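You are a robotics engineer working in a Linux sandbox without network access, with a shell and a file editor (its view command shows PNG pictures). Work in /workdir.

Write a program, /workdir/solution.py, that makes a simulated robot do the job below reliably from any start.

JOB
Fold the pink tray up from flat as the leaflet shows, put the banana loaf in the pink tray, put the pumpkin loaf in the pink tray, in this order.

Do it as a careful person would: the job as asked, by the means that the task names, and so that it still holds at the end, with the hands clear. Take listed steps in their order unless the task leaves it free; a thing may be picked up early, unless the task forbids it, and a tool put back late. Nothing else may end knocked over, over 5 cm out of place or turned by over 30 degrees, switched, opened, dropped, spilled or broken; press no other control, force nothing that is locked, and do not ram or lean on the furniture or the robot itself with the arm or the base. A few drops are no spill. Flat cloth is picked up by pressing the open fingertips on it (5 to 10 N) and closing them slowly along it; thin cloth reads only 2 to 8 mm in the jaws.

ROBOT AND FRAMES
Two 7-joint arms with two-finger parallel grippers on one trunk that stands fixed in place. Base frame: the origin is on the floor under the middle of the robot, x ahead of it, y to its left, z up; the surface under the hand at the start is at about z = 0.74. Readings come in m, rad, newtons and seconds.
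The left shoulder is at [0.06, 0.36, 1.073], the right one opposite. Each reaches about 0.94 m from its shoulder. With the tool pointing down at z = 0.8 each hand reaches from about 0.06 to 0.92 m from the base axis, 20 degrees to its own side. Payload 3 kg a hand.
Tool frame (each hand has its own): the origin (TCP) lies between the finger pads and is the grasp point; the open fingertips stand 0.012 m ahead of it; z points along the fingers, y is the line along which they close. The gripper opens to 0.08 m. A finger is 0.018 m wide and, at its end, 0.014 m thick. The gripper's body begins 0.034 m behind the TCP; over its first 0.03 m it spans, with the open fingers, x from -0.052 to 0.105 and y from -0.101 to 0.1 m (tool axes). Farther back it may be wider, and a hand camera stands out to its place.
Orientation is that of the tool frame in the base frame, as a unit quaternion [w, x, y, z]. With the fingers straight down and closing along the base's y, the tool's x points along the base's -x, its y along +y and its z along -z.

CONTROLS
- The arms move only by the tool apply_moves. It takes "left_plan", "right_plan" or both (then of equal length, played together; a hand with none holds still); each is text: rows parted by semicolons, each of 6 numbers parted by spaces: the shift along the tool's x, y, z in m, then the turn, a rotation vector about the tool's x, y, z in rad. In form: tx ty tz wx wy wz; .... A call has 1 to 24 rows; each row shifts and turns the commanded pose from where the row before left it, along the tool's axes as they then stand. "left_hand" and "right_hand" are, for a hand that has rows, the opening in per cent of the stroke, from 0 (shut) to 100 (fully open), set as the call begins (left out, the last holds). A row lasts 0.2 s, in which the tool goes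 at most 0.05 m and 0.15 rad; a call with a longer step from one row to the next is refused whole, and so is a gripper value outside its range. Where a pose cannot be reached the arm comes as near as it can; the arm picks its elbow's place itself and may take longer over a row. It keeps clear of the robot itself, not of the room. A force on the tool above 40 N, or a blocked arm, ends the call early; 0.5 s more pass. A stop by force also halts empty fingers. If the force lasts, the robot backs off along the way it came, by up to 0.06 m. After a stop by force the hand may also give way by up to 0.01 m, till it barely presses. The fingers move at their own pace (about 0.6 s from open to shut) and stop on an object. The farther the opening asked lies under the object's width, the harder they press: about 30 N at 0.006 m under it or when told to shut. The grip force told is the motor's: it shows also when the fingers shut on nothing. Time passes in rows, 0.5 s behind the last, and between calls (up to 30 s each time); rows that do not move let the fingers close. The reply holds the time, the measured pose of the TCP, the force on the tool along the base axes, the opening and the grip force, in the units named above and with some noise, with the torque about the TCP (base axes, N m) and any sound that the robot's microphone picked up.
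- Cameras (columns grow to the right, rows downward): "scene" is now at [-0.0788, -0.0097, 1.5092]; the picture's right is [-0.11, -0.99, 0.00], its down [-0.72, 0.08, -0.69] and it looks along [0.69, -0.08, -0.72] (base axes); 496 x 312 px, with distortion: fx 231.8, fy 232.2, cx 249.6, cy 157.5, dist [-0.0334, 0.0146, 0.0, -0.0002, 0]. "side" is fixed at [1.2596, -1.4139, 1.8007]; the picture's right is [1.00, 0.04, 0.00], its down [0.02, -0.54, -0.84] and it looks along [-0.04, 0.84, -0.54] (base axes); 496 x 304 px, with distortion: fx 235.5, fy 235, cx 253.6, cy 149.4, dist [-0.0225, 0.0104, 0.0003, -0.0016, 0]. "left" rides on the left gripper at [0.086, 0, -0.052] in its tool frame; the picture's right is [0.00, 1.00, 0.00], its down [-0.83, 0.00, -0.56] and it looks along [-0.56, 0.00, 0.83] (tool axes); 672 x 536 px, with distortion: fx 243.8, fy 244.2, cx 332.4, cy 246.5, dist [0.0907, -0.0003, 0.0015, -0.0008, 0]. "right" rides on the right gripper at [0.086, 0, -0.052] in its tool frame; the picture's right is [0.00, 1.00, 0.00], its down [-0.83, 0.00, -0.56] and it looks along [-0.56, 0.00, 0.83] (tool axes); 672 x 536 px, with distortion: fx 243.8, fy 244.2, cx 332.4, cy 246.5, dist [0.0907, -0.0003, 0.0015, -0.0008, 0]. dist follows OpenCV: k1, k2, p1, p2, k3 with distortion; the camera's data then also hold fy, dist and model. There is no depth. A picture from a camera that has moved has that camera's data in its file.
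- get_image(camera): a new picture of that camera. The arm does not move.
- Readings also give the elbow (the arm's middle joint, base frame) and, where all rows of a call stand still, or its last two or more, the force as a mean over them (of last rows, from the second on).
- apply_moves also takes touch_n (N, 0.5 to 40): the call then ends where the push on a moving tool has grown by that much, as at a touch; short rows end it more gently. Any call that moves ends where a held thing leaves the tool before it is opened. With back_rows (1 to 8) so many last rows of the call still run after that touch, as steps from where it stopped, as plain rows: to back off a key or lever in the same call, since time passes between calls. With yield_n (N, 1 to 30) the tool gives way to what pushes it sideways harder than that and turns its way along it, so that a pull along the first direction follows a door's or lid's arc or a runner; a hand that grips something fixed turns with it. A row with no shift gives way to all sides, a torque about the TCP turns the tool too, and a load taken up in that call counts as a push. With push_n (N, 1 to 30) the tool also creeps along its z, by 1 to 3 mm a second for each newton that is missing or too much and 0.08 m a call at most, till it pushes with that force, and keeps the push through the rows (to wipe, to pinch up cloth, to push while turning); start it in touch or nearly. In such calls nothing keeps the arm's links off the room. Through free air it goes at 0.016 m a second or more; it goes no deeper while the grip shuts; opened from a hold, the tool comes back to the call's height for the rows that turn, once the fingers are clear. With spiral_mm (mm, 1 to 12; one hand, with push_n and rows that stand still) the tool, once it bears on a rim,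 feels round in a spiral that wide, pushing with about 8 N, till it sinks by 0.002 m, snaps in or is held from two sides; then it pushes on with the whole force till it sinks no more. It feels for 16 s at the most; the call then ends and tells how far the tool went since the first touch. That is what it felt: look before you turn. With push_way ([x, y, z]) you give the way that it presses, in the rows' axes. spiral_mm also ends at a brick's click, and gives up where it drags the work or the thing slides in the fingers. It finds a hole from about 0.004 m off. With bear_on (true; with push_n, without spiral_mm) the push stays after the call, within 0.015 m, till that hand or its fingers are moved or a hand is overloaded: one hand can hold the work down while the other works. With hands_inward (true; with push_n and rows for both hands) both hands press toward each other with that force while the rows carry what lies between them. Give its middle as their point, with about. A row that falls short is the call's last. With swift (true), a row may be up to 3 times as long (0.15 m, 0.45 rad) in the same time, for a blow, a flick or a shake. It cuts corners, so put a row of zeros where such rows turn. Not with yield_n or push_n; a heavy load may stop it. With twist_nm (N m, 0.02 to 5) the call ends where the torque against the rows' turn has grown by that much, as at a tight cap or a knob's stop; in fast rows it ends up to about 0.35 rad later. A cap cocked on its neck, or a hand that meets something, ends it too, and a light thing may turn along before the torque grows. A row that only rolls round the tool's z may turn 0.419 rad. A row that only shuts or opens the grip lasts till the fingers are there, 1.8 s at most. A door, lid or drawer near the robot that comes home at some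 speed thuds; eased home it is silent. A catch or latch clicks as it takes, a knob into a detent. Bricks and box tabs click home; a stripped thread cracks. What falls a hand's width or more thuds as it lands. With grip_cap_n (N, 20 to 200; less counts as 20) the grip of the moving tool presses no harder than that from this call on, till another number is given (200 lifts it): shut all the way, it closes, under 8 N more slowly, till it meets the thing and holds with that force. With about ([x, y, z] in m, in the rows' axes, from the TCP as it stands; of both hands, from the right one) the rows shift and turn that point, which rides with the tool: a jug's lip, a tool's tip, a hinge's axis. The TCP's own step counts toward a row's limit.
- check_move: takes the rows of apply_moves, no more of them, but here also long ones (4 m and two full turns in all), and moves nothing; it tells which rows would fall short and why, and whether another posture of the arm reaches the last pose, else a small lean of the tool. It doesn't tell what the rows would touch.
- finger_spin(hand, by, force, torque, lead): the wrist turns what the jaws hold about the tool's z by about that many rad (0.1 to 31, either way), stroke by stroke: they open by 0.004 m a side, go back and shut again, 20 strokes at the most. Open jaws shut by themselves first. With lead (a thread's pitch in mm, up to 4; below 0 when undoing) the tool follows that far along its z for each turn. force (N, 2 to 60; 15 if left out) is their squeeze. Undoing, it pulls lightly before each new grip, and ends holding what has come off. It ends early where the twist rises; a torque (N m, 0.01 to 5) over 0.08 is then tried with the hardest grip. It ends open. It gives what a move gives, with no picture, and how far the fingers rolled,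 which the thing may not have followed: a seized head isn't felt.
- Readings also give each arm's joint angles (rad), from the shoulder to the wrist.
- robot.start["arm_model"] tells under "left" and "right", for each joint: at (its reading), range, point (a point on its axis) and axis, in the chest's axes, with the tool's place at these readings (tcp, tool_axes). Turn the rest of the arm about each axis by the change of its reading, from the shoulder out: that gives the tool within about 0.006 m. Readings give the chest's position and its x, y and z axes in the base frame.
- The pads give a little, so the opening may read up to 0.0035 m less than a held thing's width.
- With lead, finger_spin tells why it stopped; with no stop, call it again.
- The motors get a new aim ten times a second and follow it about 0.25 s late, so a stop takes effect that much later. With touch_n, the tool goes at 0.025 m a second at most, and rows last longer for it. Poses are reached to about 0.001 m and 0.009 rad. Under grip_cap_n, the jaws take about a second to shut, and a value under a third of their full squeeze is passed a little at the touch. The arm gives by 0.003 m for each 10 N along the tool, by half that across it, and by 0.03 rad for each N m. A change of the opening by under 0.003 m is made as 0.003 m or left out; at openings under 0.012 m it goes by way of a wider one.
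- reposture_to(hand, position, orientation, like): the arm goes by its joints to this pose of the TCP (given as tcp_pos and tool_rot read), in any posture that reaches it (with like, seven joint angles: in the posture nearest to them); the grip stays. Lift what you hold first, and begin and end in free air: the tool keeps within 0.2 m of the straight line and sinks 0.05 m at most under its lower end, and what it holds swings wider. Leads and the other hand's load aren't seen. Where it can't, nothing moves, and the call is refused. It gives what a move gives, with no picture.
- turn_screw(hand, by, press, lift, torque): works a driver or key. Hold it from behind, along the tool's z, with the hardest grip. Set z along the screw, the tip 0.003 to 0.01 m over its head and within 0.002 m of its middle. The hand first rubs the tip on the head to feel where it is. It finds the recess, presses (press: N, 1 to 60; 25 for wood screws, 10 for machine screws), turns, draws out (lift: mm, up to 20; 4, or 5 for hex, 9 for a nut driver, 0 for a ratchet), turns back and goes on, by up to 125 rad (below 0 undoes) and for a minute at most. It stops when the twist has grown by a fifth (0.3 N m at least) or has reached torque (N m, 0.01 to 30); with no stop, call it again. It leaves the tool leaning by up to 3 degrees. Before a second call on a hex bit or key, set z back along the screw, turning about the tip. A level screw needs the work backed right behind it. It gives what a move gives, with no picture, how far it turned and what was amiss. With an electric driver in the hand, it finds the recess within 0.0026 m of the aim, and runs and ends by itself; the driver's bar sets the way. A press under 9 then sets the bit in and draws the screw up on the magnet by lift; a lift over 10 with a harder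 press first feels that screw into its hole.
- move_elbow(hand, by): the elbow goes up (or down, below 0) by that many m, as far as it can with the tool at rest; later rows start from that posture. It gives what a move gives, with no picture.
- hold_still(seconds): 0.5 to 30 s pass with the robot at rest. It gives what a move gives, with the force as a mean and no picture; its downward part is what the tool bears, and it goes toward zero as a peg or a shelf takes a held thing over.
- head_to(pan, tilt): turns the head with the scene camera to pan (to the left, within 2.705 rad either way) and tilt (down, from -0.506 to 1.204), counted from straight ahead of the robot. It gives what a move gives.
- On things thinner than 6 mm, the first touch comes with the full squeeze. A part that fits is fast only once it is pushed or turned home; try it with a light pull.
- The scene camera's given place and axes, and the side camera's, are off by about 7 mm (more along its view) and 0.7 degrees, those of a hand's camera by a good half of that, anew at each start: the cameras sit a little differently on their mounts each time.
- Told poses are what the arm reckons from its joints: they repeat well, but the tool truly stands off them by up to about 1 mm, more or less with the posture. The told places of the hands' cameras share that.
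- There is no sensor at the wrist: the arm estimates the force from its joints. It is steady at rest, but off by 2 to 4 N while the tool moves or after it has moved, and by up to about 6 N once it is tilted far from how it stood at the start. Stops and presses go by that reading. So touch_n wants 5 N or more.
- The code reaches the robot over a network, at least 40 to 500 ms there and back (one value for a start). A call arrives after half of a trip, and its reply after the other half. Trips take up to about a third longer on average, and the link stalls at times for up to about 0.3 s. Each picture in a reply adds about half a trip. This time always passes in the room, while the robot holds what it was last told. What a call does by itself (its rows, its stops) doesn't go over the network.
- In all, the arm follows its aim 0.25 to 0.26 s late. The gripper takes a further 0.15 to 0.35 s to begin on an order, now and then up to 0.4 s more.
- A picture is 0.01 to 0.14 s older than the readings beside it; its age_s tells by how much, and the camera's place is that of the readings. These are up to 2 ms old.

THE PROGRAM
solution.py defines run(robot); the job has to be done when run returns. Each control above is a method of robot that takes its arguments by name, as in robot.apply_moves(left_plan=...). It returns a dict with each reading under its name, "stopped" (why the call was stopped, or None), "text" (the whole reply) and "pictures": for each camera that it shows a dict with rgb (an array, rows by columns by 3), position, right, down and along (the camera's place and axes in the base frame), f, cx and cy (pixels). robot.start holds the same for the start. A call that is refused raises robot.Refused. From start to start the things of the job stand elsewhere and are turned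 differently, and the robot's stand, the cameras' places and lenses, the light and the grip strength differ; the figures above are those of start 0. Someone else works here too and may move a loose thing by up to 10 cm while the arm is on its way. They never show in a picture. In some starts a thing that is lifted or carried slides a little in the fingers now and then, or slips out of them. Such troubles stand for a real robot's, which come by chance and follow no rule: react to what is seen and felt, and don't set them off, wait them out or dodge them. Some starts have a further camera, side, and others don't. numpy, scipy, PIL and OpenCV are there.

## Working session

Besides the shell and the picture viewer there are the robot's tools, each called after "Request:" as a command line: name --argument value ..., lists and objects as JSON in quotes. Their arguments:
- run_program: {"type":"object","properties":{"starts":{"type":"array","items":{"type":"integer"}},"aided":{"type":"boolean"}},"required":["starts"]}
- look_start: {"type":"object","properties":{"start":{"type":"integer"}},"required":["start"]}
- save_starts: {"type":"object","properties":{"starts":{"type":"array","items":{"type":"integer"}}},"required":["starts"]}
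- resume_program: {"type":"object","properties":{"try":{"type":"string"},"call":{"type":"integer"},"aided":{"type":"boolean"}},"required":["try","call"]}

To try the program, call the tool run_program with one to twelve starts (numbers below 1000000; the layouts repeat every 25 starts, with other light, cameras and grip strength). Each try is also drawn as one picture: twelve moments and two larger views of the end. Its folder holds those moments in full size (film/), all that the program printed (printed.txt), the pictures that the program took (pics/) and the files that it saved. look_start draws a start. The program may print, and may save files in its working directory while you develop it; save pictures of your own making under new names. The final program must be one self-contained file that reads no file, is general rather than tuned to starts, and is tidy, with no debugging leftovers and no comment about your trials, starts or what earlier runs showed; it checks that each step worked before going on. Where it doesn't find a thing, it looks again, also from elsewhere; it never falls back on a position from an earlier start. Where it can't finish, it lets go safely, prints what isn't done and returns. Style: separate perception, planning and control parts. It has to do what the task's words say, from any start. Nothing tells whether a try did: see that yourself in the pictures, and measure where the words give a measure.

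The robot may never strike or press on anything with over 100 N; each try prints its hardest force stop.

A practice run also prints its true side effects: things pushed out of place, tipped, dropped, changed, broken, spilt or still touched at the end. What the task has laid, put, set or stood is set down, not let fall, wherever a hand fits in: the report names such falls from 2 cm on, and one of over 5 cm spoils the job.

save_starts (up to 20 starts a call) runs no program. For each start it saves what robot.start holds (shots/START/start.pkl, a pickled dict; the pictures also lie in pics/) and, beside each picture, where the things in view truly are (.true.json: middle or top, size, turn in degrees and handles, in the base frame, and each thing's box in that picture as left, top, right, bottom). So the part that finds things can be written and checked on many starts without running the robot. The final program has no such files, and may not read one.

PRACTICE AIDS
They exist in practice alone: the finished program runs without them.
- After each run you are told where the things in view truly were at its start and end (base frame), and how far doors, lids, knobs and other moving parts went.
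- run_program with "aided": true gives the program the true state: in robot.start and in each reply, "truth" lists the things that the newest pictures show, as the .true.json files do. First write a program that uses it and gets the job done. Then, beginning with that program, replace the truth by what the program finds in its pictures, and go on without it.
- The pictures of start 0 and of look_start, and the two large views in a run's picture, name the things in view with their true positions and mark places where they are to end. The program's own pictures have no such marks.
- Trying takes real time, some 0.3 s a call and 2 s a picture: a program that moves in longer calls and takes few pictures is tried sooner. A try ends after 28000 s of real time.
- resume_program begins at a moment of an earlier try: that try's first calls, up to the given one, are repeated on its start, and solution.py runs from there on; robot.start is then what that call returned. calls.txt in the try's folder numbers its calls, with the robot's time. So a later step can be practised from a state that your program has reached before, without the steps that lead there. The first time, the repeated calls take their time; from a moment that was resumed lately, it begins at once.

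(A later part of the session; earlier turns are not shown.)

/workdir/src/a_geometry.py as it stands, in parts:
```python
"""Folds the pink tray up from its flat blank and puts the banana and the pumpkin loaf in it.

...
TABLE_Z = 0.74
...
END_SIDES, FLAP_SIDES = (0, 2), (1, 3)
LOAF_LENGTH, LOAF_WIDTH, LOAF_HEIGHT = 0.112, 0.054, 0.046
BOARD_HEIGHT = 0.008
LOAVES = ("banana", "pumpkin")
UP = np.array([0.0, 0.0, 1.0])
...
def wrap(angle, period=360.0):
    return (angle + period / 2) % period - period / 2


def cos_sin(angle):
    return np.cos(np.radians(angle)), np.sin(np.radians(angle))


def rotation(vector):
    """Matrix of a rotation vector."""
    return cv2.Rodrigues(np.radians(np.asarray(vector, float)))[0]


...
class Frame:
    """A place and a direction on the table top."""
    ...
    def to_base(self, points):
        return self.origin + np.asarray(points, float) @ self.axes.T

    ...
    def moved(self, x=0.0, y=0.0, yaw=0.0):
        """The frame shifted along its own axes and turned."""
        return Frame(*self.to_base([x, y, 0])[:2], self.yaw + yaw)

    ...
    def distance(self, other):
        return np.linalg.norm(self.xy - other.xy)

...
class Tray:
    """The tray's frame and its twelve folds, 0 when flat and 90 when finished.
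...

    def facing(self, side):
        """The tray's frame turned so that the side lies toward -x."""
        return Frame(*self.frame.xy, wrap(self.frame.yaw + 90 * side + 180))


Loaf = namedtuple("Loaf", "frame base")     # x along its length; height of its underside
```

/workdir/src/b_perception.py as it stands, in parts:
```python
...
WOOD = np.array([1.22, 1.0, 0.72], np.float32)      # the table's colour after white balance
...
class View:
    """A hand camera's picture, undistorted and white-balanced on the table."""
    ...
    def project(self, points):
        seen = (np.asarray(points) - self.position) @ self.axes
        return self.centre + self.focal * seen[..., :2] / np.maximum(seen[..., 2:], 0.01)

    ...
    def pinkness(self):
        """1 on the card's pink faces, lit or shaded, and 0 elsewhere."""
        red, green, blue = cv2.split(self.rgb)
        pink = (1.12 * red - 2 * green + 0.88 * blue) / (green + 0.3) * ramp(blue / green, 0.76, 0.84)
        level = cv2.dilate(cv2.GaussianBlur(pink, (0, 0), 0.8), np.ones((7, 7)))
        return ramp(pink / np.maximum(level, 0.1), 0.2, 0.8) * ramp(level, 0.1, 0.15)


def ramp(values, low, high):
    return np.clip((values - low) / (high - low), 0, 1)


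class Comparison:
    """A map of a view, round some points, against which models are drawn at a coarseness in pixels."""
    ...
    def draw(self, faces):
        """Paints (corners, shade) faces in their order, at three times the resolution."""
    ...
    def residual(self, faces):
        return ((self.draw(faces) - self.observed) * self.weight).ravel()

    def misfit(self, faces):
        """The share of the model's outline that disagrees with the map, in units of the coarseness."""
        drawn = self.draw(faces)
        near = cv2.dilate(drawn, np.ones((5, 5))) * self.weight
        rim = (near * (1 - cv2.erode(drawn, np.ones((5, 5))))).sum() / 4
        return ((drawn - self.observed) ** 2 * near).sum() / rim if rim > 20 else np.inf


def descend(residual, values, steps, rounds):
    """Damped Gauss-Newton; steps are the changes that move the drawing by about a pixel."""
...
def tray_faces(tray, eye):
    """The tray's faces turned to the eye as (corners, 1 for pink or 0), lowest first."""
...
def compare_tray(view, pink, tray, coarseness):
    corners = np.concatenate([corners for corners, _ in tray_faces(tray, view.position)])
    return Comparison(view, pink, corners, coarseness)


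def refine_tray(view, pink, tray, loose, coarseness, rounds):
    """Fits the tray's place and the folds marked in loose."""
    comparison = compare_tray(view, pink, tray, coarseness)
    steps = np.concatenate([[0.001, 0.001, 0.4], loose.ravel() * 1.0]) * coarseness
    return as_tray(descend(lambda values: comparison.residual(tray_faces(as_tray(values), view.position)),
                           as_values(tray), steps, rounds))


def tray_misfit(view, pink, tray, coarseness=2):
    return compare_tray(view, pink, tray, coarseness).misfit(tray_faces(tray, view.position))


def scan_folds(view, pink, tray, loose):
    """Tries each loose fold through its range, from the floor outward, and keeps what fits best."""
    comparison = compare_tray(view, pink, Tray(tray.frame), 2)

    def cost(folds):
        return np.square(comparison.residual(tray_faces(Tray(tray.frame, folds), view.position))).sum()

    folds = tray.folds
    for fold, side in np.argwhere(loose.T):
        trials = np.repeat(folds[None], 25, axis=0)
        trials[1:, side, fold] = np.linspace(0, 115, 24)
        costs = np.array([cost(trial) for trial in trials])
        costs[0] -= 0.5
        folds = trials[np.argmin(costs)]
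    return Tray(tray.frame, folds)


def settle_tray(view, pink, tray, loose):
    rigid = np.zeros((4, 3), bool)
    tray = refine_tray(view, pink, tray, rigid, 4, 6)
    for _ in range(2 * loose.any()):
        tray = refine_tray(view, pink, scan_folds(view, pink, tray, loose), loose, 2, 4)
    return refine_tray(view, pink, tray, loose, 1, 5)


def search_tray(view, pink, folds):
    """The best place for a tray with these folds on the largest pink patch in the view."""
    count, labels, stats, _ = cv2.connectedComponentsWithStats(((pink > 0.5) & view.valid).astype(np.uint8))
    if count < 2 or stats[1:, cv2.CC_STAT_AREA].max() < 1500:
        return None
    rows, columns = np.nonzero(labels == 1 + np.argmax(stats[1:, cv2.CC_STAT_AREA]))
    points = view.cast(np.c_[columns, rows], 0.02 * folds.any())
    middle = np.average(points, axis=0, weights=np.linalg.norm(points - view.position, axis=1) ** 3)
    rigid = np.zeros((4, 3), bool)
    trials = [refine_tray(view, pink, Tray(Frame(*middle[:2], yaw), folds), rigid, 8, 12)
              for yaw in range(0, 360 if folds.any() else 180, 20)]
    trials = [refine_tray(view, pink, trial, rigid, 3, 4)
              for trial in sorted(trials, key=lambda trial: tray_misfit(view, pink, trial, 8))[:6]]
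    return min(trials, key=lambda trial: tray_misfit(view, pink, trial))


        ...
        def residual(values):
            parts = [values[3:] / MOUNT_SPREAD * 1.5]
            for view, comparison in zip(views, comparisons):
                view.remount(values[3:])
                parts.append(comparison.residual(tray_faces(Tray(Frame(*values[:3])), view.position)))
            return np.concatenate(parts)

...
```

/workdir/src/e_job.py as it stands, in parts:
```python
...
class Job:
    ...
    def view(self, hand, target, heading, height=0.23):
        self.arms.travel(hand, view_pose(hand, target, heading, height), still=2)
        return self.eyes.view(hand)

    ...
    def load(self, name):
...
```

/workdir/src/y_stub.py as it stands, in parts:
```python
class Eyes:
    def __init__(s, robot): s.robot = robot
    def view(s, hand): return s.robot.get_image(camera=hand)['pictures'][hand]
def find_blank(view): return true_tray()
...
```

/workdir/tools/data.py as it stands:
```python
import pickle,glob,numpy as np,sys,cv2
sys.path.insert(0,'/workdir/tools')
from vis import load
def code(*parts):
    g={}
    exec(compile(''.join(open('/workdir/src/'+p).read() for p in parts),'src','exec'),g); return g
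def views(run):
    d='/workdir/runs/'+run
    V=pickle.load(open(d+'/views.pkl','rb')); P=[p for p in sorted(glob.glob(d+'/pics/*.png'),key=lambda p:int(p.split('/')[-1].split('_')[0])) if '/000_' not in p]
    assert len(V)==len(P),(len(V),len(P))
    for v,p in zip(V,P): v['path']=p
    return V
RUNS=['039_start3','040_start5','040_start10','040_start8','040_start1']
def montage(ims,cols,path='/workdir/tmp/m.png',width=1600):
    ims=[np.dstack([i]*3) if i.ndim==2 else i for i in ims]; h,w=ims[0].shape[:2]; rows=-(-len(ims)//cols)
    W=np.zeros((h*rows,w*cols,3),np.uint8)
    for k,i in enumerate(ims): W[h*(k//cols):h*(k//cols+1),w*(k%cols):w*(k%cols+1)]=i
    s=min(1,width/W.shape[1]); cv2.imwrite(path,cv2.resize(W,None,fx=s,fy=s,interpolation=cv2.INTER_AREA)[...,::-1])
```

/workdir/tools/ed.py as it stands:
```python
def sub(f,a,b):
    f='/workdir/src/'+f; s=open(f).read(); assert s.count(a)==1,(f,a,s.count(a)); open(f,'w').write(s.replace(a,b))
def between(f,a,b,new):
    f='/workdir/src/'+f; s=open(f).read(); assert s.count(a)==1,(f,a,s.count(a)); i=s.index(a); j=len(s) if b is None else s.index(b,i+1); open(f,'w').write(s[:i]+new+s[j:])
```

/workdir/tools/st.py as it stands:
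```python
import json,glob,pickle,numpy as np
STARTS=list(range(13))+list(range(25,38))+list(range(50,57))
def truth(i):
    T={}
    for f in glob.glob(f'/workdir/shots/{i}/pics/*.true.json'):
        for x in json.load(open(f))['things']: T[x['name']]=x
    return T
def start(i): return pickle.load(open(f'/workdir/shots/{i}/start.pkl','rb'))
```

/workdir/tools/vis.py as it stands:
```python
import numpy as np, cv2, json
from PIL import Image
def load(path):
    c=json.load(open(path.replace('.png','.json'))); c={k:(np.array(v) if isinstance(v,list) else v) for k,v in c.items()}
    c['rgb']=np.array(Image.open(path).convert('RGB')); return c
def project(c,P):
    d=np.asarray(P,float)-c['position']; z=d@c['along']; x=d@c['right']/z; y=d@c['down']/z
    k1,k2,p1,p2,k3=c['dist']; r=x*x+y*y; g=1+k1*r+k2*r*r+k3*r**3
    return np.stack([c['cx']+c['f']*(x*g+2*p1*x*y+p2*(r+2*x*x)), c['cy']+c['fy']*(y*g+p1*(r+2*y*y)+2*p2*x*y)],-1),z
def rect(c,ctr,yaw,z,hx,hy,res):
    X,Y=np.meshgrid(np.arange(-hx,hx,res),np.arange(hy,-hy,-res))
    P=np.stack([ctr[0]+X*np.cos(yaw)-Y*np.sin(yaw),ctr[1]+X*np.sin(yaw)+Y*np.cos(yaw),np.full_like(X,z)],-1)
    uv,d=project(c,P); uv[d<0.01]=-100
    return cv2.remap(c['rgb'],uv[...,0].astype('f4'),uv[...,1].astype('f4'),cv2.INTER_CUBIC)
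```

```bash
cd /workdir && python3 - <<'E'
import sys; sys.path.insert(0,'tools')
from ed import *
between('b_perception.py','WALL_PANEL = [','\n\ndef tray_panels','''WALL_PANEL = [(0, -0.08, False), (0.053, -0.08, True), (0.053, 0.08, False), (0, 0.08, False)]
EAR_PANEL = [(0, 0.0023, True), (0.073, 0.0023, True), (0.076, 0.005, True), (0.076, 0.035, True),
             (0.0505, 0.048, True), (0, 0.0515, False)]
FLAP_PANELS = [[(0, -near, True), (length, -far, last), (length, far, True), (0, near, False)]
               for length, near, far, last in ((0.053, 0.081, 0.081, False), (0.0075, 0.078, 0.078, False),
                                               (0.0515, 0.077, 0.073, True))]
''')
E
python3 tmp/f3.py
cat > tmp/f4.py <<'E'
import sys,time; sys.path.insert(0,'/workdir/tools')
from data import *
g=code('a_geometry.py','b_perception.py'); globals().update(g)
np.set_printoptions(precision=1,suppress=True,linewidth=200)
M=pickle.load(open('/workdir/tmp/mounts.pkl','rb'))
for r in RUNS:
    E=[];A=[];ms=[];t=time.time()
    for v in views(r)[6:]:
        if v['hand']!='left': continue
        w=View(load(v['path']),M[r,'left']); pink=w.pinkness(); T=Tray(Frame(*v['true'][:3]),v['true'][3]); X=Tray(Frame(*v['expected'][:3]),v['expected'][3])
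        X.frame.yaw
        loose=np.zeros((4,3),bool); loose[END_SIDES,:]=True
        for s in v['latched']: X.folds[s]=90
        if v['latched']: loose[:]=False; X.folds[END_SIDES,0]=88
        F=settle_tray(w,pink,X,loose); e=np.r_[(F.frame.xy-T.frame.xy)*1e3,F.frame.yaw-T.frame.yaw]; a=(F.folds-T.folds)[loose]; m=tray_misfit(w,pink,F)
        E.append(e); A+=list(a); ms.append(m)
        if np.abs(e).max()>2.5 or len(a) and np.abs(a).max()>4: print('  ',v['n'],e,'%.2f'%m,F.folds[END_SIDES,:].ravel(),T.folds[END_SIDES,:].ravel())
    print(r,'mean',np.mean(E,0),'sd',np.std(E,0),'folds %.1f %.1f'%(np.mean(A),np.std(A)),'misfit %.2f max %.2f'%(np.mean(ms),max(ms)),'%.1fs each'%((time.time()-t)/len(E)))
E
python3 tmp/f4.py
```

```text
039_start3 search [ 0.4 -2.8] 0.7 0.4s
   left (0, 2, 3) [ 4.1 -1.4 -4.2] [-0.11, -0.23, 0.44] [-1.4  0.6] 0.1 0.027 0.9s
   left (2, 3) [ 3.5 -0.6 -3.9] [0.03, 0.1, -0.03] [-1.1  1.5] 0.7 0.025 0.5s
   right (4, 5) [-8.  -0.  -7.2] [0.01, -0.46, -0.23] [ 0.5 -0.9] 0.3 0.040 0.3s
040_start5 search [-2.2  0.1] -0.3 0.4s
   left (0, 2, 3) [-3.8 -1.   0.6] [-0.35, 0.35, -0.1] [-1.3 -0.5] -0.1 0.056 0.5s
   left (2, 3) [-3.5 -1.   0.5] [-0.32, 0.18, 0.15] [-1.5 -0.8] -0.4 0.058 0.6s
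   right (4, 5) [-1.4  1.5  5.5] [-0.02, -0.15, -0.16] [-3.5  1.5] 0.3 0.045 0.5s
040_start10 search [-1.1 -5.5] -0.5 0.5s
   left (0, 2, 3) [ 1.7 -0.1  7.2] [0.23, 0.16, 0.23] [ 1.3 -0.5] -0.4 0.039 0.5s
   left (2, 3) [ 1.7 -0.7  7.2] [0.12, 0.21, 0.19] [ 1.6 -0.5] -0.3 0.037 0.4s
   right (4, 5) [ 4.2  1.1 -0.3] [0.24, -0.08, 0.25] [ 1.5 -1.7] -0.9 0.050 0.7s
040_start8 search [-2.2 -3.3] -0.4 0.4s
   left (0, 2, 3) [2.3 1.5 0.7] [-0.12, 0.15, -0.21] [-0.   0.1] -0.1 0.067 1.0s
   left (2, 3) [3.1 1.2 0.5] [-0.16, -0.03, -0.1] [-0.1  0.1] -0.3 0.068 0.7s
   right (4, 5) [-1.9  1.8  8.4] [-0.05, -0.1, 0.22] [ 1.1 -1.4] -0.9 0.057 0.8s
040_start1 search [0. 1.] 0.1 0.4s
   left (0, 2, 3) [-0.5 -0.5 -0.5] [-0.05, -0.05, -0.13] [-0.3 -0.1] 0.2 0.051 0.5s
   left (2, 3) [-0.3 -0.1 -0.3] [0.03, -0.08, -0.09] [-0.2 -0. ] 0.2 0.050 0.3s
   right (4, 5) [0.3 2.6 3.2] [-0.2, 0.17, 0.04] [-0.3  0.1] -0.0 0.062 0.3s
   44 [-2.8  1.8  0.7] 0.05 [ 1.  -0.8 -1.  -2.2  1.2  0.9] [0. 0. 0. 0. 0. 0.]
   144 [-1.3  2.2 -0.2] 0.13 [80.9 15.2 17.  43.2  0.4  0.7] [ 0.6  0.   0.2 43.   0.1  0. ]
   170 [-1.1  1.4 -0.1] 0.14 [81.3 11.6 14.2 79.9 -0.2 -0.6] [ 0.6  0.4  0.2 80.  -1.  -1.3]
   187 [-2.5  1.2  0.3] 0.04 [ 1.4  0.8  3.3 79.  -1.8 -2.6] [ 0.5  0.3  0.1 79.7 -0.9 -1.3]
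039_start3 mean [-1.3  1.5  0.2] sd [0.8 0.3 0.2] folds 2.0 10.9 misfit 0.06 max 0.20 0.4s each
   94 [-0.7 -1.7 -0.8] 0.14 [81.7 13.7 15.2 40.7  0.1  0.1] [ 0.3  0.   0.  40.7  0.   0. ]
   120 [ 0.5 -1.1 -0.8] 0.17 [83.6  9.1 11.8 80.  -0.3 -0.4] [ 0.3  0.5 -0.  81.5 -0.8 -0.8]
040_start5 mean [-0.9 -1.1 -0.4] sd [0.9 0.4 0.3] folds 2.4 12.8 misfit 0.07 max 0.20 0.4s each
   25 [ 1.8 -0.1 -0.3] 0.03 [ 0.2 -0.7 -0.3  0.7 -5.4 -0.1] [-0.  0.  0.  0.  0.  0.]
   124 [ 2.8 -0.5  0.4] 0.18 [84.9  8.6  8.2 80.8 -0.8 -0.4] [ 0.8  0.4  0.  82.6 -0.9 -0.9]
   192 [ 2.6 -0.5 -0.1] 0.05 [82.3 -1.1 -1.  84.2 -1.2 -1.1] [82.9 -1.  -1.  82.3 -0.8 -0.8]
   242 [ 2.6 -0.3  0.2] 0.04 [82.6 81.3 84.1 83.6 -0.8 -0.8] [82.8 82.9 85.  82.3 -0.8 -0.8]
   381 [ 2.7 -0.1  0.2] 0.12 [88.  82.5 84.6 88.  82.5 84.6] [88.  82.1 89.6 88.  89.6 84. ]
040_start10 mean [ 1.7 -0.3  0.1] sd [0.8 0.3 0.2] folds 1.0 9.3 misfit 0.06 max 0.19 0.4s each
   94 [-0.6 -0.2 -0.1] 0.14 [80.1 22.2 11.9 45.   0.2  0. ] [ 0.2  0.   0.1 45.3  0.   0. ]
   120 [-0.3 -0.1  0.1] 0.17 [81.3 14.7 11.7 81.9 -1.  -0.8] [ 0.2  0.4  0.  82.6 -0.8 -0.8]
040_start8 mean [-0.7 -0.2  0.1] sd [0.7 0.4 0.3] folds 2.4 12.7 misfit 0.07 max 0.17 0.4s each
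   69 [-0.2 -0.3  0.1] 0.14 [81.2 23.4 12.4 45.2  0.3 -0. ] [ 0.3  0.   0.  44.7  0.   0. ]
   95 [ 0.7  0.1 -0.1] 0.17 [83.2 14.6 11.9 81.2 -0.9 -0.7] [ 0.3  0.4  0.  82.1 -0.9 -0.9]
040_start1 mean [-0.1 -0.2  0.1] sd [0.8 0.3 0.3] folds 2.8 13.3 misfit 0.07 max 0.17 0.4s each
```

```bash
cd /workdir && python3 - <<'E'
import sys; sys.path.insert(0,'tools')
from ed import *
between('b_perception.py','def scan_folds','def search_tray','''def scan_folds(view, pink, tray, side):
    """Tries the folds of one side through their range and keeps what fits best."""
    comparison = compare_tray(view, pink, Tray(tray.frame), 2)

    def best(rows):
        trials = [tray.with_side(side, row) for row in [tray.folds[side], *rows]]
        return min(trials, key=lambda trial: np.square(comparison.residual(tray_faces(trial, view.position))).sum())

    if side in FLAP_SIDES:
        return best([(outer, curl, curl) for outer in range(0, 91, 10) for curl in (0, 25, 50, 70, 90)])
    for fold in range(3):
        tray = best([np.where(np.arange(3) == fold, angle, tray.folds[side]) for angle in range(0, 120, 5)])
    return tray


def settle_tray(view, pink, tray, sides):
    """Fits the tray's place and the folds of those sides, from coarse to fine."""
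    loose = np.zeros((4, 3), bool)
    tray = refine_tray(view, pink, tray, loose, 4, 6)
    loose[sides] = True
    for _ in range(2):
        for side in sides:
            tray = scan_folds(view, pink, tray, side)
        tray = refine_tray(view, pink, tray, loose, 2, 4)
    return refine_tray(view, pink, tray, loose, 1, 5)


''')
sub('a_geometry.py','''    def facing(self, side):''','''    def with_side(self, side, row):
        folds = self.folds.copy()
        folds[side] = row
        return Tray(self.frame, folds)

    def facing(self, side):''')
sub('b_perception.py','''

def ramp(''','''
    def brownness(self):
        """1 on crust, which is redder than the table and less blue than the card, and 0 elsewhere."""
        red, green, blue = cv2.split(self.rgb)
        return ramp(red / green, 1.3, 1.5) * ramp(-blue / green - 0.1 * (1.5 - red / green), -0.92, -0.82)


def ramp(''')
E
cat > tmp/f5.py <<'E'
import sys,time; sys.path.insert(0,'/workdir/tools')
from data import *
g=code('a_geometry.py','b_perception.py'); globals().update(g)
ims=[]
for r in RUNS:
    V=views(r)
    for v in (V[1],V[-7],V[-1]):
        w=View(load(v['path']),np.zeros(6)); ims+=[(np.clip(w.rgb/2,0,1)*255).astype('u1')[:,130:540],(w.brownness()*255).astype('u1')[:,130:540]]
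montage(ims,6,width=1800)
E
python3 tmp/f5.py
```

```text
(no output)
```

View /workdir/tmp/m.png

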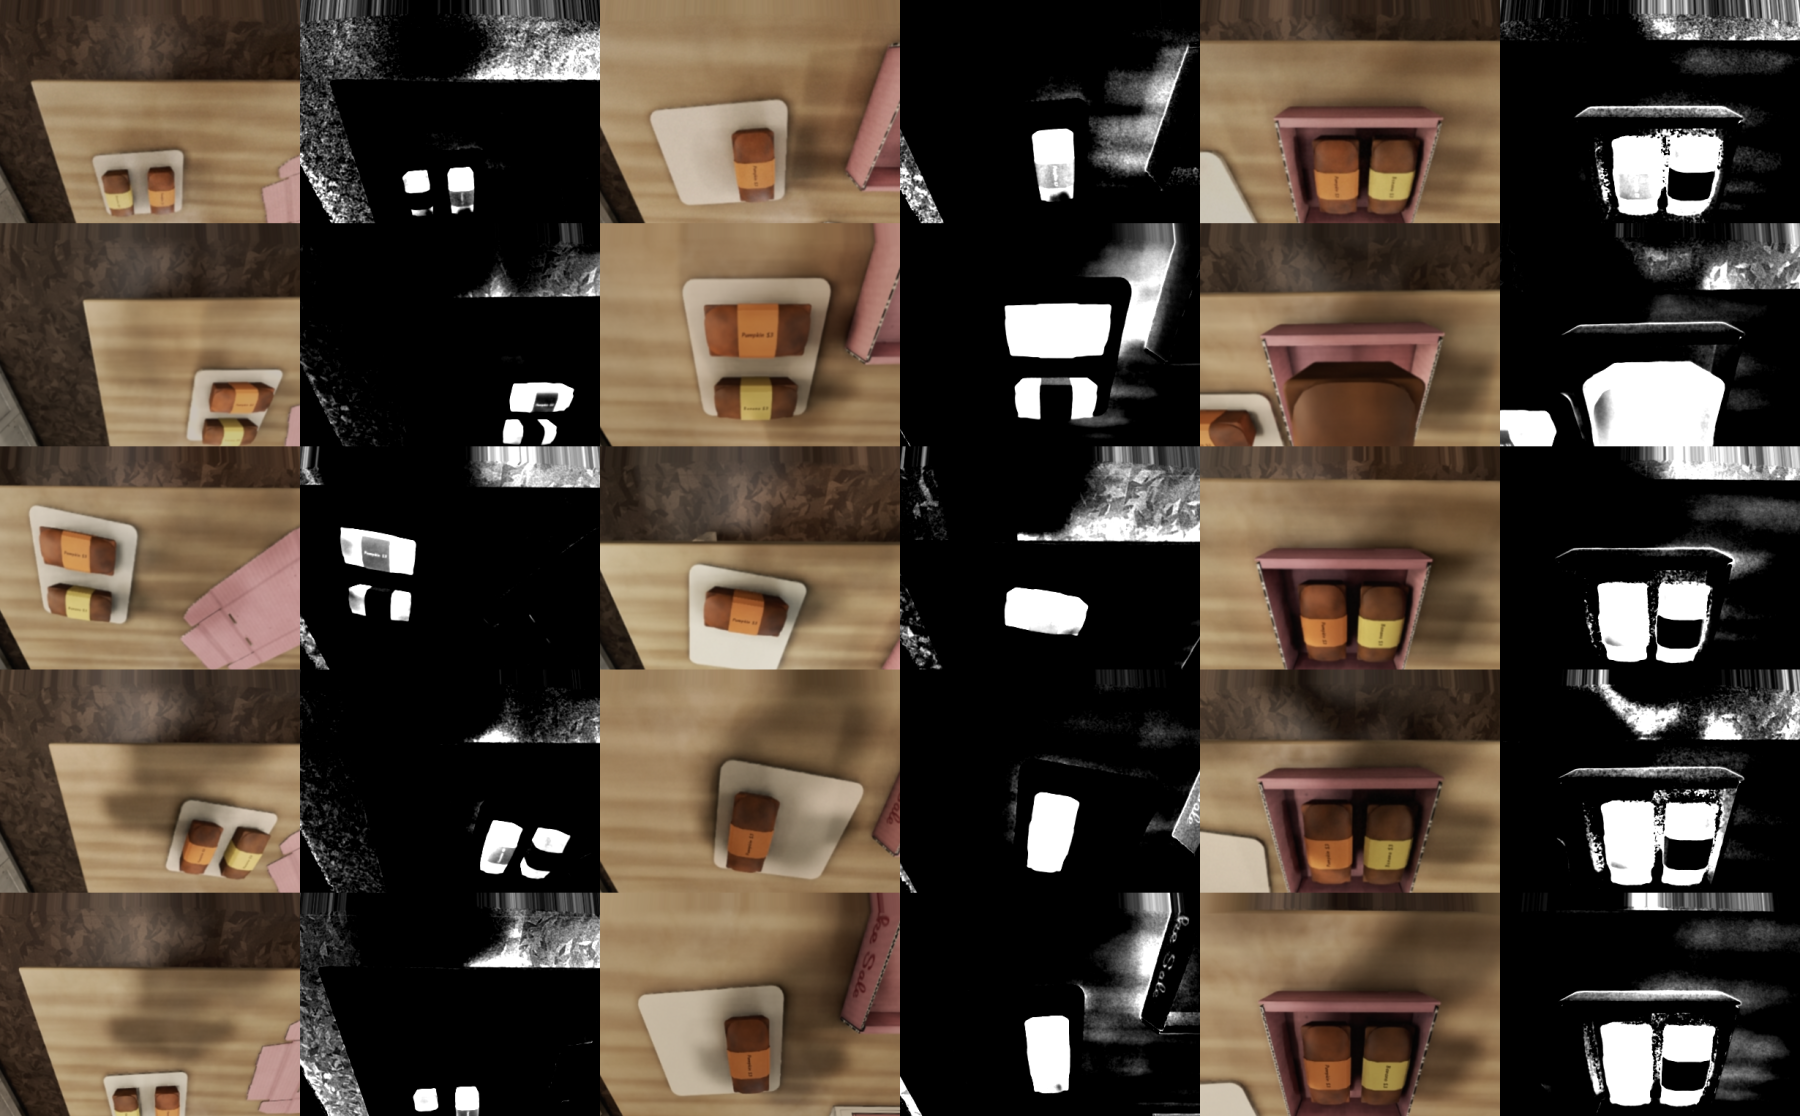

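```bash
cd /workdir && python3 - <<'E'
import sys; sys.path.insert(0,'tools')
from ed import *
between('b_perception.py','    def pinkness','def ramp(','''    def pinkness(self):
        """1 on the card's pink faces, lit or shaded, and 0 elsewhere."""
        red, green, blue = cv2.split(self.rgb)
        pink = (1.12 * red - 2 * green + 0.88 * blue) / (green + 0.3) * ramp(blue / green, 0.76, 0.84)
        return even_out(pink, 0.1, 0.15)

    def brownness(self):
        """1 on crust, which is redder than the table and less blue than the card, and 0 elsewhere."""
        red, green, blue = cv2.split(self.rgb)
        brown = (red - WOOD[0] * green) / (green + 0.15) * ramp((blue + 0.005) / green, 0.92, 0.8)
        return even_out(brown, 0.1, 0.22)

    def sample(self, image, points):
        """An image of this view at a grid of points; 0 where they are not seen."""
        pixels = self.project(points).astype(np.float32)
        return cv2.remap(image.astype(np.float32), pixels[..., 0], pixels[..., 1], cv2.INTER_LINEAR)


def even_out(strength, faint, clear):
    """Scales a colour's strength by its peak nearby, so that edges lie at one half in any light."""
    peak = cv2.dilate(cv2.GaussianBlur(strength, (0, 0), 0.8), np.ones((7, 7)))
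    return ramp(strength / np.maximum(peak, faint), 0.2, 0.8) * ramp(peak, faint, clear)


''')
E
cat >> src/b_perception.py <<'E'


def rounded_section(height, half_length, half_width, radius):
    corner = np.array([cos_sin(angle) for angle in (0, 45, 90)]) * radius + [half_length - radius, half_width - radius]
    return [(x * sign_x, y * sign_y, height) for x, y in corner for sign_x in (-1, 1) for sign_y in (-1, 1)]


LOAF_SHAPE = np.concatenate([rounded_section(0, 0.052, 0.023, 0), rounded_section(0.03, 0.056, 0.027, 0),
                             rounded_section(0.04, 0.05, 0.022, 0.012), rounded_section(0.046, 0.04, 0.012, 0.008)])
BAND_SHAPE = np.concatenate([rounded_section(height, 0.025, 0.033, 0) for height in (0, 0.05)])


def outline(view, loaf, shape):
    corners = loaf.frame.to_base(shape + UP * loaf.base)
    hull = cv2.convexHull(view.project(corners).astype(np.float32), returnPoints=False)
    return [(corners[hull.ravel()], 1)]


def compare_loaf(view, brown, loaf, coarseness):
    """The paper band's colour varies, so only the crust on either side of it is compared."""
    comparison = Comparison(view, brown, outline(view, loaf, LOAF_SHAPE)[0][0], coarseness)
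    comparison.weight *= 1 - comparison.draw(outline(view, loaf, BAND_SHAPE))
    return comparison


def as_loaf(values):
    return Loaf(Frame(*values[:3]), values[3])


def refine_loaf(view, brown, loaf):
    """Fits a loaf's place and height to the view. Returns the loaf and its misfit."""
    pixel = np.linalg.norm(loaf.frame.to_base(UP * (loaf.base + 0.03)) - view.position) / view.focal[0]
    for size, rise in ((0.004, 0), (0.002, 2), (0.001, 2)):
        coarseness = max(1, round(size / pixel))
        comparison = compare_loaf(view, brown, loaf, coarseness)
        loaf = as_loaf(descend(lambda values: comparison.residual(outline(view, as_loaf(values), LOAF_SHAPE)),
                               [*loaf.frame.xy, loaf.frame.yaw, loaf.base], np.array([1, 1, 1000, rise]) * size, 6))
    return loaf, compare_loaf(view, brown, loaf, max(1, round(0.002 / pixel))).misfit(outline(view, loaf, LOAF_SHAPE))
E
cat > tmp/f6.py <<'E'
import sys,time; sys.path.insert(0,'/workdir/tools')
from data import *
g=code('a_geometry.py','b_perception.py'); globals().update(g)
np.set_printoptions(precision=1,suppress=True,linewidth=200)
M=pickle.load(open('/workdir/tmp/mounts_true.pkl','rb')); items=[]
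for r in RUNS:
    V=views(r); R=[v for v in V[6:] if v['hand']=='right']
    for v in R:
        w=View(load(v['path']),M[r,'right']); b=w.brownness()
        for n in LOAVES:
            t=v['T'][n+' loaf']; L=Loaf(Frame(*t['centre'][:2],t['yaw']),t['centre'][2]-0.763); p=w.project(np.array(t['centre']))
            if L.base>0.006 and 100<p[0]<570 and 50<p[1]<400 and (w.position-t['centre'])[2]>0: items.append((w,b,L,np.zeros(4)))
print(len(items))
G0=np.array([52,23,30,56,27,40,50,22,12,40,12.,46]); G=G0.copy(); ng=len(G)
def shape(G):
    G=G/1e3; return np.concatenate([rounded_section(0,G[0],G[1],0),rounded_section(G[2],G[3],G[4],0),rounded_section(G[5],G[6],G[7],G[8]),rounded_section(G[11],G[9],G[10],0.006)])
ds=np.array([.001,.001,1,.001])
for it in range(8):
    N=ng+4*len(items); H=np.zeros((N,N)); bb=np.zeros(N); tot=0
    for k,(w,b,L,d) in enumerate(items):
        c=max(1,round(0.001/(np.linalg.norm(L.frame.origin+[0,0,L.base+.03]-w.position)/244))); cmp=compare_loaf(w,b,L,c); x=np.r_[G,d]; st=np.r_[np.ones(ng),ds]
        res=lambda x:cmp.residual(outline(w,as_loaf(np.r_[L.frame.xy,L.frame.yaw,L.base]+x[ng:]),shape(x[:ng])))
        r=res(x); tot+=r@r; J=np.array([(res(x+e)-res(x-e))/2 for e in np.diag(st)]); ix=np.r_[np.arange(ng),ng+4*k+np.arange(4)]
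        H[np.ix_(ix,ix)]+=J@J.T; bb[ix]+=J@r; p=ix[-4:]; H[p,p]+=5; bb[p]+=5*d/ds
    H[np.arange(ng),np.arange(ng)]+=2; bb[:ng]+=1*(G-G0); e=-np.linalg.solve(H,bb); G+=e[:ng]
    for k,it_ in enumerate(items): it_[3][:]+=e[ng+4*k:][:4]*ds
    print(tot,G)
D=np.array([i[3]/ds for i in items]); print(D.mean(0),D.std(0))
E
python3 tmp/f6.py
```

```text
83
33790.35 [50.6 22.3 30.5 55.5 26.5 39.4 50.4 23.  13.5 40.  12.  46. ]
20847.014 [49.6 21.6 31.3 55.1 26.1 39.6 50.1 22.9 14.5 40.1 12.  46.2]
15430.209 [49.2 21.2 32.2 54.7 25.9 40.1 49.6 22.6 15.2 40.1 12.  46.3]
14033.699 [49.1 21.  32.7 54.5 25.8 40.6 49.2 22.3 15.1 40.1 12.  46.3]
13755.849 [49.1 20.9 32.9 54.4 25.8 41.1 48.7 21.9 15.  40.  12.  46.1]
13672.765 [49.  20.9 33.  54.3 25.8 41.2 48.6 21.9 15.  40.  12.  46. ]
13666.092 [49.1 20.9 33.1 54.3 25.8 41.5 48.3 21.7 15.2 40.  12.  46. ]
13660.161 [49.1 20.8 33.1 54.3 25.8 41.4 48.4 21.7 15.1 40.  12.  46. ]
[-0.1  0.   0.1 -0. ] [0.7 0.8 0.3 1. ]
```

```bash
cd /workdir && python3 - <<'E'
import sys; sys.path.insert(0,'tools')
from ed import *
between('b_perception.py','LOAF_SHAPE = ','BAND_SHAPE','''LOAF_SHAPE = np.concatenate([rounded_section(0, 0.049, 0.021, 0), rounded_section(0.033, 0.0545, 0.026, 0),
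                             rounded_section(0.0415, 0.0485, 0.0217, 0.015), rounded_section(0.046, 0.04, 0.012, 0.006)])
''')
E
cat >> src/b_perception.py <<'E'


def loaf_candidates(view, brown):
    """Frames at which a plan of the table shows two crust ends with a warm band between them."""
    cell = 0.003
    x, y = np.meshgrid(np.arange(0.4, 1.05, cell), np.arange(-0.7, 0.5, cell))
    level = np.dstack([x, y, np.full_like(x, TABLE_Z + 0.04)])
    crust = view.sample(brown * view.valid, level)
    pale = view.sample(ramp(view.rgb[..., 2] / view.rgb[..., 1], 0.74, 0.84), level)
    offsets = np.dstack(np.meshgrid(*[np.arange(-27, 28) * cell] * 2))
    yaws, scores = range(0, 180, 10), []
    for yaw in yaws:
        along, across = np.abs(offsets @ rotation(UP * yaw)[:2, :2]).transpose(2, 0, 1)
        ends = (along > 0.025) & (along < 0.05) & (across < 0.022)
        band = (along < 0.017) & (across < 0.02)
        around = (along < 0.078) & (across < 0.048) & ((along > 0.064) | (across > 0.034))
        scores.append(cv2.filter2D(crust, -1, ends / ends.sum() - around / around.sum())
                      - cv2.filter2D(pale, -1, band / band.sum()))
    best, turned = np.max(scores, axis=0), np.argmax(scores, axis=0)
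    for _ in range(5):
        peak = np.unravel_index(np.argmax(best), best.shape)
        if best[peak] < 0.3:
            return
        yield Frame(x[peak], y[peak], yaws[turned[peak]])
        best[np.hypot(x - x[peak], y - y[peak]) < 0.04] = 0


def band_colour(view, loaf):
    """Red and blue of the paper band, each against its green."""
    x, y = np.meshgrid(np.linspace(-0.016, 0.016, 12), np.linspace(-0.022, 0.022, 16))
    top = loaf.frame.to_base(np.dstack([x, y, loaf.base + LOAF_HEIGHT - 20 * y ** 2]))
    red, green, blue = view.sample(view.rgb, top).reshape(-1, 3).T
    seen = green > 0
    return np.median([red[seen] / green[seen], blue[seen] / green[seen]], axis=1) if seen.any() else np.ones(2)


def find_loaves(view):
    """The loaves in the view by name: the banana loaf has the yellow band, the pumpkin the orange."""
    brown, found = view.brownness(), []
    fits = [refine_loaf(view, brown, Loaf(frame, BOARD_HEIGHT)) for frame in loaf_candidates(view, brown)]
    for loaf, misfit in sorted(fits, key=lambda fit: fit[1]):
        red, blue = band_colour(view, loaf)
        if DEBUG: print('      cand', loaf.frame.xy, loaf.frame.yaw, '%.4f mis %.2f r %.2f b %.2f' % (loaf.base, misfit, red, blue))
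        if (misfit < LOAF_MISFIT and blue < 0.78 and -0.015 < loaf.base < 0.025
                and all(loaf.frame.distance(other.frame) > 0.04 for _, other in found)):
            found.append((red, loaf))
    found = sorted(found[:2], key=lambda item: item[0])
    if len(found) == 1:
        return {LOAVES[int(found[0][0] > 1.21)]: found[0][1]}
    return {name: loaf for name, (_, loaf) in zip(LOAVES, found)}


def find_edge(view):
    """The table's front edge as a frame whose x points into the table; None if it is not clear."""
    inward, along = np.meshgrid(np.arange(0.36, 0.64, 0.001), np.arange(-0.25, 0.25, 0.004))
    grid = np.dstack([inward, along, np.zeros_like(along)])
    best = (0.12, None)
    for yaw in np.arange(-8, 8.1, 1):
        frame = Frame(0, view.position[1], yaw)
        brightness = view.sample(np.where(view.valid, view.rgb[..., 1], np.nan), frame.to_base(grid))
        brightness[brightness == 0] = np.nan
        brightness = np.log(brightness + 0.1)
        rise = np.nan_to_num(np.minimum(brightness[:, 6:] - brightness[:, :-6], 0.7)).mean(axis=0)
        column = np.argmax(np.convolve(rise, [1, 2, 3, 2, 1], "same"))
        if rise[column] > best[0]:
            line = frame.moved(inward[0, column + 3])
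            best = (rise[column], line.moved(0, -line.xy[1] / cos_sin(yaw)[0]))
    return best[1]
DEBUG = False
LOAF_MISFIT = 0.6
E
cat > tmp/f7.py <<'E'
import sys,time; sys.path.insert(0,'/workdir/tools')
from data import *
import st
g=code('a_geometry.py','b_perception.py'); globals().update(g)
np.set_printoptions(precision=3,suppress=True,linewidth=200)
M=pickle.load(open('/workdir/tmp/mounts.pkl','rb'))
def rep(w,T,tag):
    t=time.time(); F=find_loaves(w); s=tag; bad=False
    for n in LOAVES:
        t_=T[n+' loaf']; p=w.project(np.array(t_['centre']))
        if n in F:
            L=F[n]; e=np.r_[(L.frame.xy-t_['centre'][:2])*1e3,wrap(L.frame.yaw-t_['yaw'],180),(L.base-t_['centre'][2]+0.763)*1e3]; c=band_colour(w,L)
            s+=' | %s %s m%.2f r%.2f b%.2f'%(n[0],np.round(e).astype(int),refine_loaf(w,w.brownness(),L)[1],*c)
        else: s+=' | %s none px%s'%(n[0],p.astype(int))
    print(s)
if sys.argv[1]=='runs':
  for r in RUNS:
    V=views(r); print(r,[ (lambda e:None if e is None else (e.xy[0].round(3),e.yaw))(find_edge(View(load(V[i]['path']),M[r,V[i]['hand']]))) for i in(0,1,2,3,4,5,8)])
    for v in [V[1]]+[v for v in V[6:] if v['hand']=='right' and v['tcp'][2]>0.86]:
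        rep(View(load(v['path']),M[r,'right']),v['T'],'  %d z%.2f'%(v['n'],v['tcp'][2]))
else:
  for i in st.STARTS:
    rep(View(st.start(i)['pictures']['right'],np.zeros(6)),st.truth(i),'%d'%i)
E
python3 tmp/f7.py runs; python3 tmp/f7.py shots
```

```text
039_start3 [(np.float64(0.519), 0.0), (np.float64(0.52), 0.0), None, (np.float64(0.52), 0.0), (np.float64(0.522), 0.0), (np.float64(0.522), 0.0), (np.float64(0.496), 5.0)]
  4 z1.02 | b [ 16  -6   0 -21] m0.42 r1.10 b0.67 | p none px[351 261]
  598 z0.94 | b [  6   0   0 -16] m0.38 r1.10 b0.62 | p [  5   6  -1 -16] m0.36 r1.43 b0.56
  601 z0.87 | b [ 0  0  0 -8] m0.39 r1.11 b0.63 | p [ 0  3 -1 -7] m0.47 r1.45 b0.56
  626 z0.91 | b [3 0 0 2] m0.27 r1.12 b0.58 | p [ 11 -15  -2 -15] m0.31 r1.39 b0.58
  637 z0.91 | b [ 2 -2  0  3] m0.23 r1.12 b0.58 | p [  9 -13  -2 -13] m0.29 r1.38 b0.58
  640 z0.94 | b [-2 -8  1  8] m0.18 r1.13 b0.63 | p [  5  -1   0 -14] m0.25 r1.48 b0.56
  643 z0.87 | b none px[760 175] | p [ 2  0  0 -9] m0.34 r1.45 b0.57
  666 z0.91 | b [ 2 -2  1  3] m0.15 r1.12 b0.57 | p [ 3  0 -1  2] m0.10 r1.48 b0.54
040_start5 [(np.float64(0.519), 0.0), (np.float64(0.519), 0.0), None, (np.float64(0.516), -1.0), (np.float64(0.521), 1.0), (np.float64(0.522), 1.0), (np.float64(0.491), 1.0)]
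  4 z1.02 | b [ 6  7 -1 -7] m0.12 r1.05 b0.67 | p [ 2  5  0 -5] m0.16 r1.34 b0.58
  473 z0.94 | b [0 1 0 0] m0.05 r1.16 b0.54 | p [-1  0  1  2] m0.07 r1.60 b0.51
  476 z0.87 | b [-1 -1  1  1] m0.02 r1.14 b0.55 | p [ 2 -2  2  5] m0.18 r1.49 b0.55
  497 z0.91 | b none px[337 328] | p [ 7 -5  0 -6] m0.30 r1.37 b0.59
040_start10 [(np.float64(0.474), 0.0), (np.float64(0.475), -1.0), None, (np.float64(0.473), -1.0), (np.float64(0.473), 0.0), None, (np.float64(0.442), 3.0)]
  4 z1.02 | b [ 4 -5 -1 -8] m0.17 r1.09 b0.64 | p [-1 -1  0 -1] m0.05 r1.40 b0.57
  477 z0.94 | b [ 2 -2 -1 -3] m0.07 r1.11 b0.57 | p [ 0  0 -1  0] m0.05 r1.55 b0.53
  480 z0.87 | b [ 1 -2 -1  0] m0.02 r1.13 b0.56 | p [ 2 -1  0  2] m0.01 r1.55 b0.52
  505 z0.91 | b [ 5 -2 -1 -1] m0.18 r1.13 b0.53 | p none px[-118  178]
  516 z0.91 | b [ 5 -3  0 -1] m0.16 r1.13 b0.53 | p none px[-110  180]
  519 z0.94 | b [ -3 -16   1   9] m0.04 r1.18 b0.54 | p [ 1 -1  0 -4] m0.11 r1.54 b0.54
  522 z0.87 | b none px[334 435] | p [ 1 -1 -1  1] m0.02 r1.58 b0.51
  547 z0.91 | b [ 5 -3  0 -1] m0.13 r1.14 b0.53 | p [ 3 -2 -1  0] m0.10 r1.61 b0.52
040_start8 [(np.float64(0.52), 0.0), (np.float64(0.521), 0.0), None, (np.float64(0.52), 0.0), (np.float64(0.521), 0.0), (np.float64(0.521), 0.0), (np.float64(0.49), 3.0)]
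  4 z1.02 | b [ 8  3  0 -6] m0.07 r1.11 b0.67 | p [ 5  0  0 -4] m0.08 r1.42 b0.57
  473 z0.94 | b [ 1 -2  0  0] m0.03 r1.18 b0.50 | p [-1 -1 -1  1] m0.03 r1.40 b0.56
  476 z0.87 | b [-1 -1  0  1] m0.01 r1.16 b0.51 | p [-2  0 -1  1] m0.02 r1.37 b0.57
  499 z0.91 | b [ 3 -1  0  0] m0.21 r1.17 b0.49 | p none px[ 80 295]
  510 z0.91 | b [ 6 -2  0 -2] m0.10 r1.17 b0.49 | p [-7 10  0 10] m0.04 r1.35 b0.60
  513 z0.94 | b none px[698 154] | p [ 1 -2  0 -1] m0.03 r1.77 b0.50
  516 z0.87 | b none px[1017  -13] | p [-1 -1  0  1] m0.01 r1.75 b0.51
  539 z0.91 | b [ 6 -2  0 -1] m0.08 r1.18 b0.48 | p [ 3 -1 -1  1] m0.12 r1.73 b0.50
040_start1 [(np.float64(0.52), 0.0), (np.float64(0.52), 0.0), (np.float64(0.65), 5.0), (np.float64(0.521), 0.0), (np.float64(0.52), 0.0), (np.float64(0.522), 0.0), (np.float64(0.52), 4.0)]
  4 z1.02 | b [ 8 -2  0 -7] m0.04 r1.09 b0.65 | p [ 8  1  0 -7] m0.02 r1.38 b0.58
  448 z0.94 | b [ 1  0  0 -1] m0.07 r1.15 b0.51 | p [ 0  1  0 -1] m0.21 r1.72 b0.52
  451 z0.87 | b [-1  0  0  1] m0.10 r1.14 b0.51 | p [-1  2  0 -1] m0.18 r1.73 b0.52
  476 z0.91 | b [3 0 0 0] m0.21 r1.17 b0.49 | p none px[162 330]
  487 z0.91 | b [ 5 -1  1 -2] m0.08 r1.17 b0.49 | p none px[162 329]
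  490 z0.94 | b none px[667  69] | p [0 1 0 1] m0.09 r1.76 b0.51
  493 z0.87 | b none px[881   7] | p [-2  1  0  0] m0.20 r1.73 b0.52
  516 z0.91 | b [ 5  0  0 -2] m0.06 r1.17 b0.50 | p [ 2  0 -1  0] m0.11 r1.75 b0.52
0 | b [ 11  -6   1 -15] m0.40 r1.07 b0.63 | p [ 4 -7  0 -9] m0.28 r1.44 b0.59
1 | b [  5  -4   0 -10] m0.08 r1.08 b0.65 | p [ 10   0   0 -18] m0.09 r1.37 b0.58
2 | b [ 4 -6  0 -8] m0.03 r1.14 b0.52 | p [ 4 -4  1 -9] m0.03 r1.83 b0.49
3 | b [ 13   5  -1 -20] m0.24 r1.09 b0.69 | p none px[306 236]
4 | b [ 0 -5  0 -9] m0.14 r1.10 b0.60 | p [-3 -4  0 -6] m0.04 r1.44 b0.51
5 | b [ 3  6  0 -4] m0.08 r1.05 b0.68 | p [-1  5  1 -3] m0.10 r1.48 b0.55
6 | b [ 1 -1  1 -3] m0.04 r1.15 b0.50 | p [ 2 -2  0 -4] m0.06 r1.49 b0.55
7 | b none px[393 272] | p [ 8  2 -2 -9] m0.30 r1.40 b0.59
8 | b none px[631 344] | p none px[586 339]
9 | b [ 6  2  0 -3] m0.07 r1.10 b0.61 | p [2 2 0 1] m0.03 r1.75 b0.52
10 | b [  9  -9   0 -12] m0.09 r1.09 b0.64 | p [ 3 -7  0 -6] m0.10 r1.50 b0.53
11 | b none px[316 252] | p [ 10   2   0 -22] m0.39 r1.57 b0.56
12 | b [ 12   0   1 -15] m0.06 r1.07 b0.57 | p [  6  -1   0 -11] m0.08 r1.50 b0.55
25 | b [  9   1   0 -12] m0.08 r1.09 b0.64 | p [ 4  0  0 -9] m0.08 r1.80 b0.51
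26 | b [ 3 -6  0 -1] m0.08 r1.07 b0.64 | p [ 16   0   0 -21] m0.24 r1.41 b0.58
27 | b [-4 -1  0  1] m0.02 r1.12 b0.56 | p [-4 -1  1  1] m0.03 r1.75 b0.50
28 | b [ -5  -7   0 -16] m0.08 r1.09 b0.61 | p [ -6  -4   0 -15] m0.09 r1.67 b0.52
29 | b [  7   0   1 -13] m0.09 r1.08 b0.62 | p [ 2  0  0 -7] m0.07 r1.42 b0.51
30 | b none px[372 315] | p [ 18   4   1 -19] m0.15 r1.44 b0.54
31 | b [  0   0   0 -11] m0.04 r1.12 b0.52 | p [  2  -2  -1 -16] m0.07 r1.58 b0.54
32 | b [ 11   6   0 -22] m0.43 r1.05 b0.72 | p [  8   2   0 -14] m0.12 r1.26 b0.59
33 | b [ 6  0  1 -9] m0.10 r1.15 b0.51 | p [ 4 -1  0 -7] m0.11 r1.72 b0.52
34 | b [ 16  -3   1 -14] m0.23 r1.08 b0.66 | p [ 4 -4  0 -3] m0.23 r1.38 b0.59
35 | b [ 10  -1   0 -14] m0.12 r1.09 b0.66 | p [  3   0   1 -10] m0.15 r1.36 b0.58
36 | b [ 19  -3  -1 -14] m0.07 r1.08 b0.65 | p [ 14   0   0 -12] m0.08 r1.42 b0.57
37 | b none px[478 364] | p none px[480 340]
50 | b [ 3  3  0 -2] m0.07 r1.11 b0.55 | p [0 1 0 3] m0.09 r1.57 b0.55
51 | b none px[487 364] | p none px[529 363]
52 | b [ 0 -3  0  2] m0.09 r1.16 b0.51 | p [ 3 -2  0 -1] m0.06 r1.71 b0.52
53 | b none px[270 293] | p [ 9 -1  0 -7] m0.04 r1.44 b0.56
54 | b [ 2  2  0 -9] m0.10 r1.16 b0.51 | p [-3  1  0 -2] m0.08 r1.80 b0.50
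55 | b none px[361 312] | p [  3   1   0 -12] m0.16 r1.41 b0.58
56 | b [ 4  3 -1 -5] m0.06 r1.14 b0.53 | p [ 6  0 -1 -8] m0.07 r1.38 b0.57
```

```bash
cd /workdir && cat > tmp/f8.py <<'E'
import sys,time; sys.path.insert(0,'/workdir/tools')
from data import *
import st
g=code('a_geometry.py','b_perception.py'); globals().update(g)
V={v['n']:v for v in views('039_start3')}; ims=[]
for p,T in [(load(V[n]['path']),V[n]['T']) for n in(4,598,601,604)]+[(st.start(i)['pictures']['right'],st.truth(i)) for i in(3,7,11,32)]:
    w=View(p,np.zeros(6)); c=w.project((np.array(T['banana loaf']['centre'])+T['pumpkin loaf']['centre'])/2); r=110 if w.position[2]<1 else 70
    cut=lambda I:cv2.resize(cv2.getRectSubPix(I,(2*r,int(1.5*r)),(float(c[0]),float(min(c[1],305-0.75*r)))),(440,330))
    ims+=[cut((np.clip(w.rgb/2,0,1)*255).astype('u1')),cut((w.brownness()*255).astype('u1'))]
montage(ims,4,width=1400)
E
python3 tmp/f8.py
```

```text
(no output)
```

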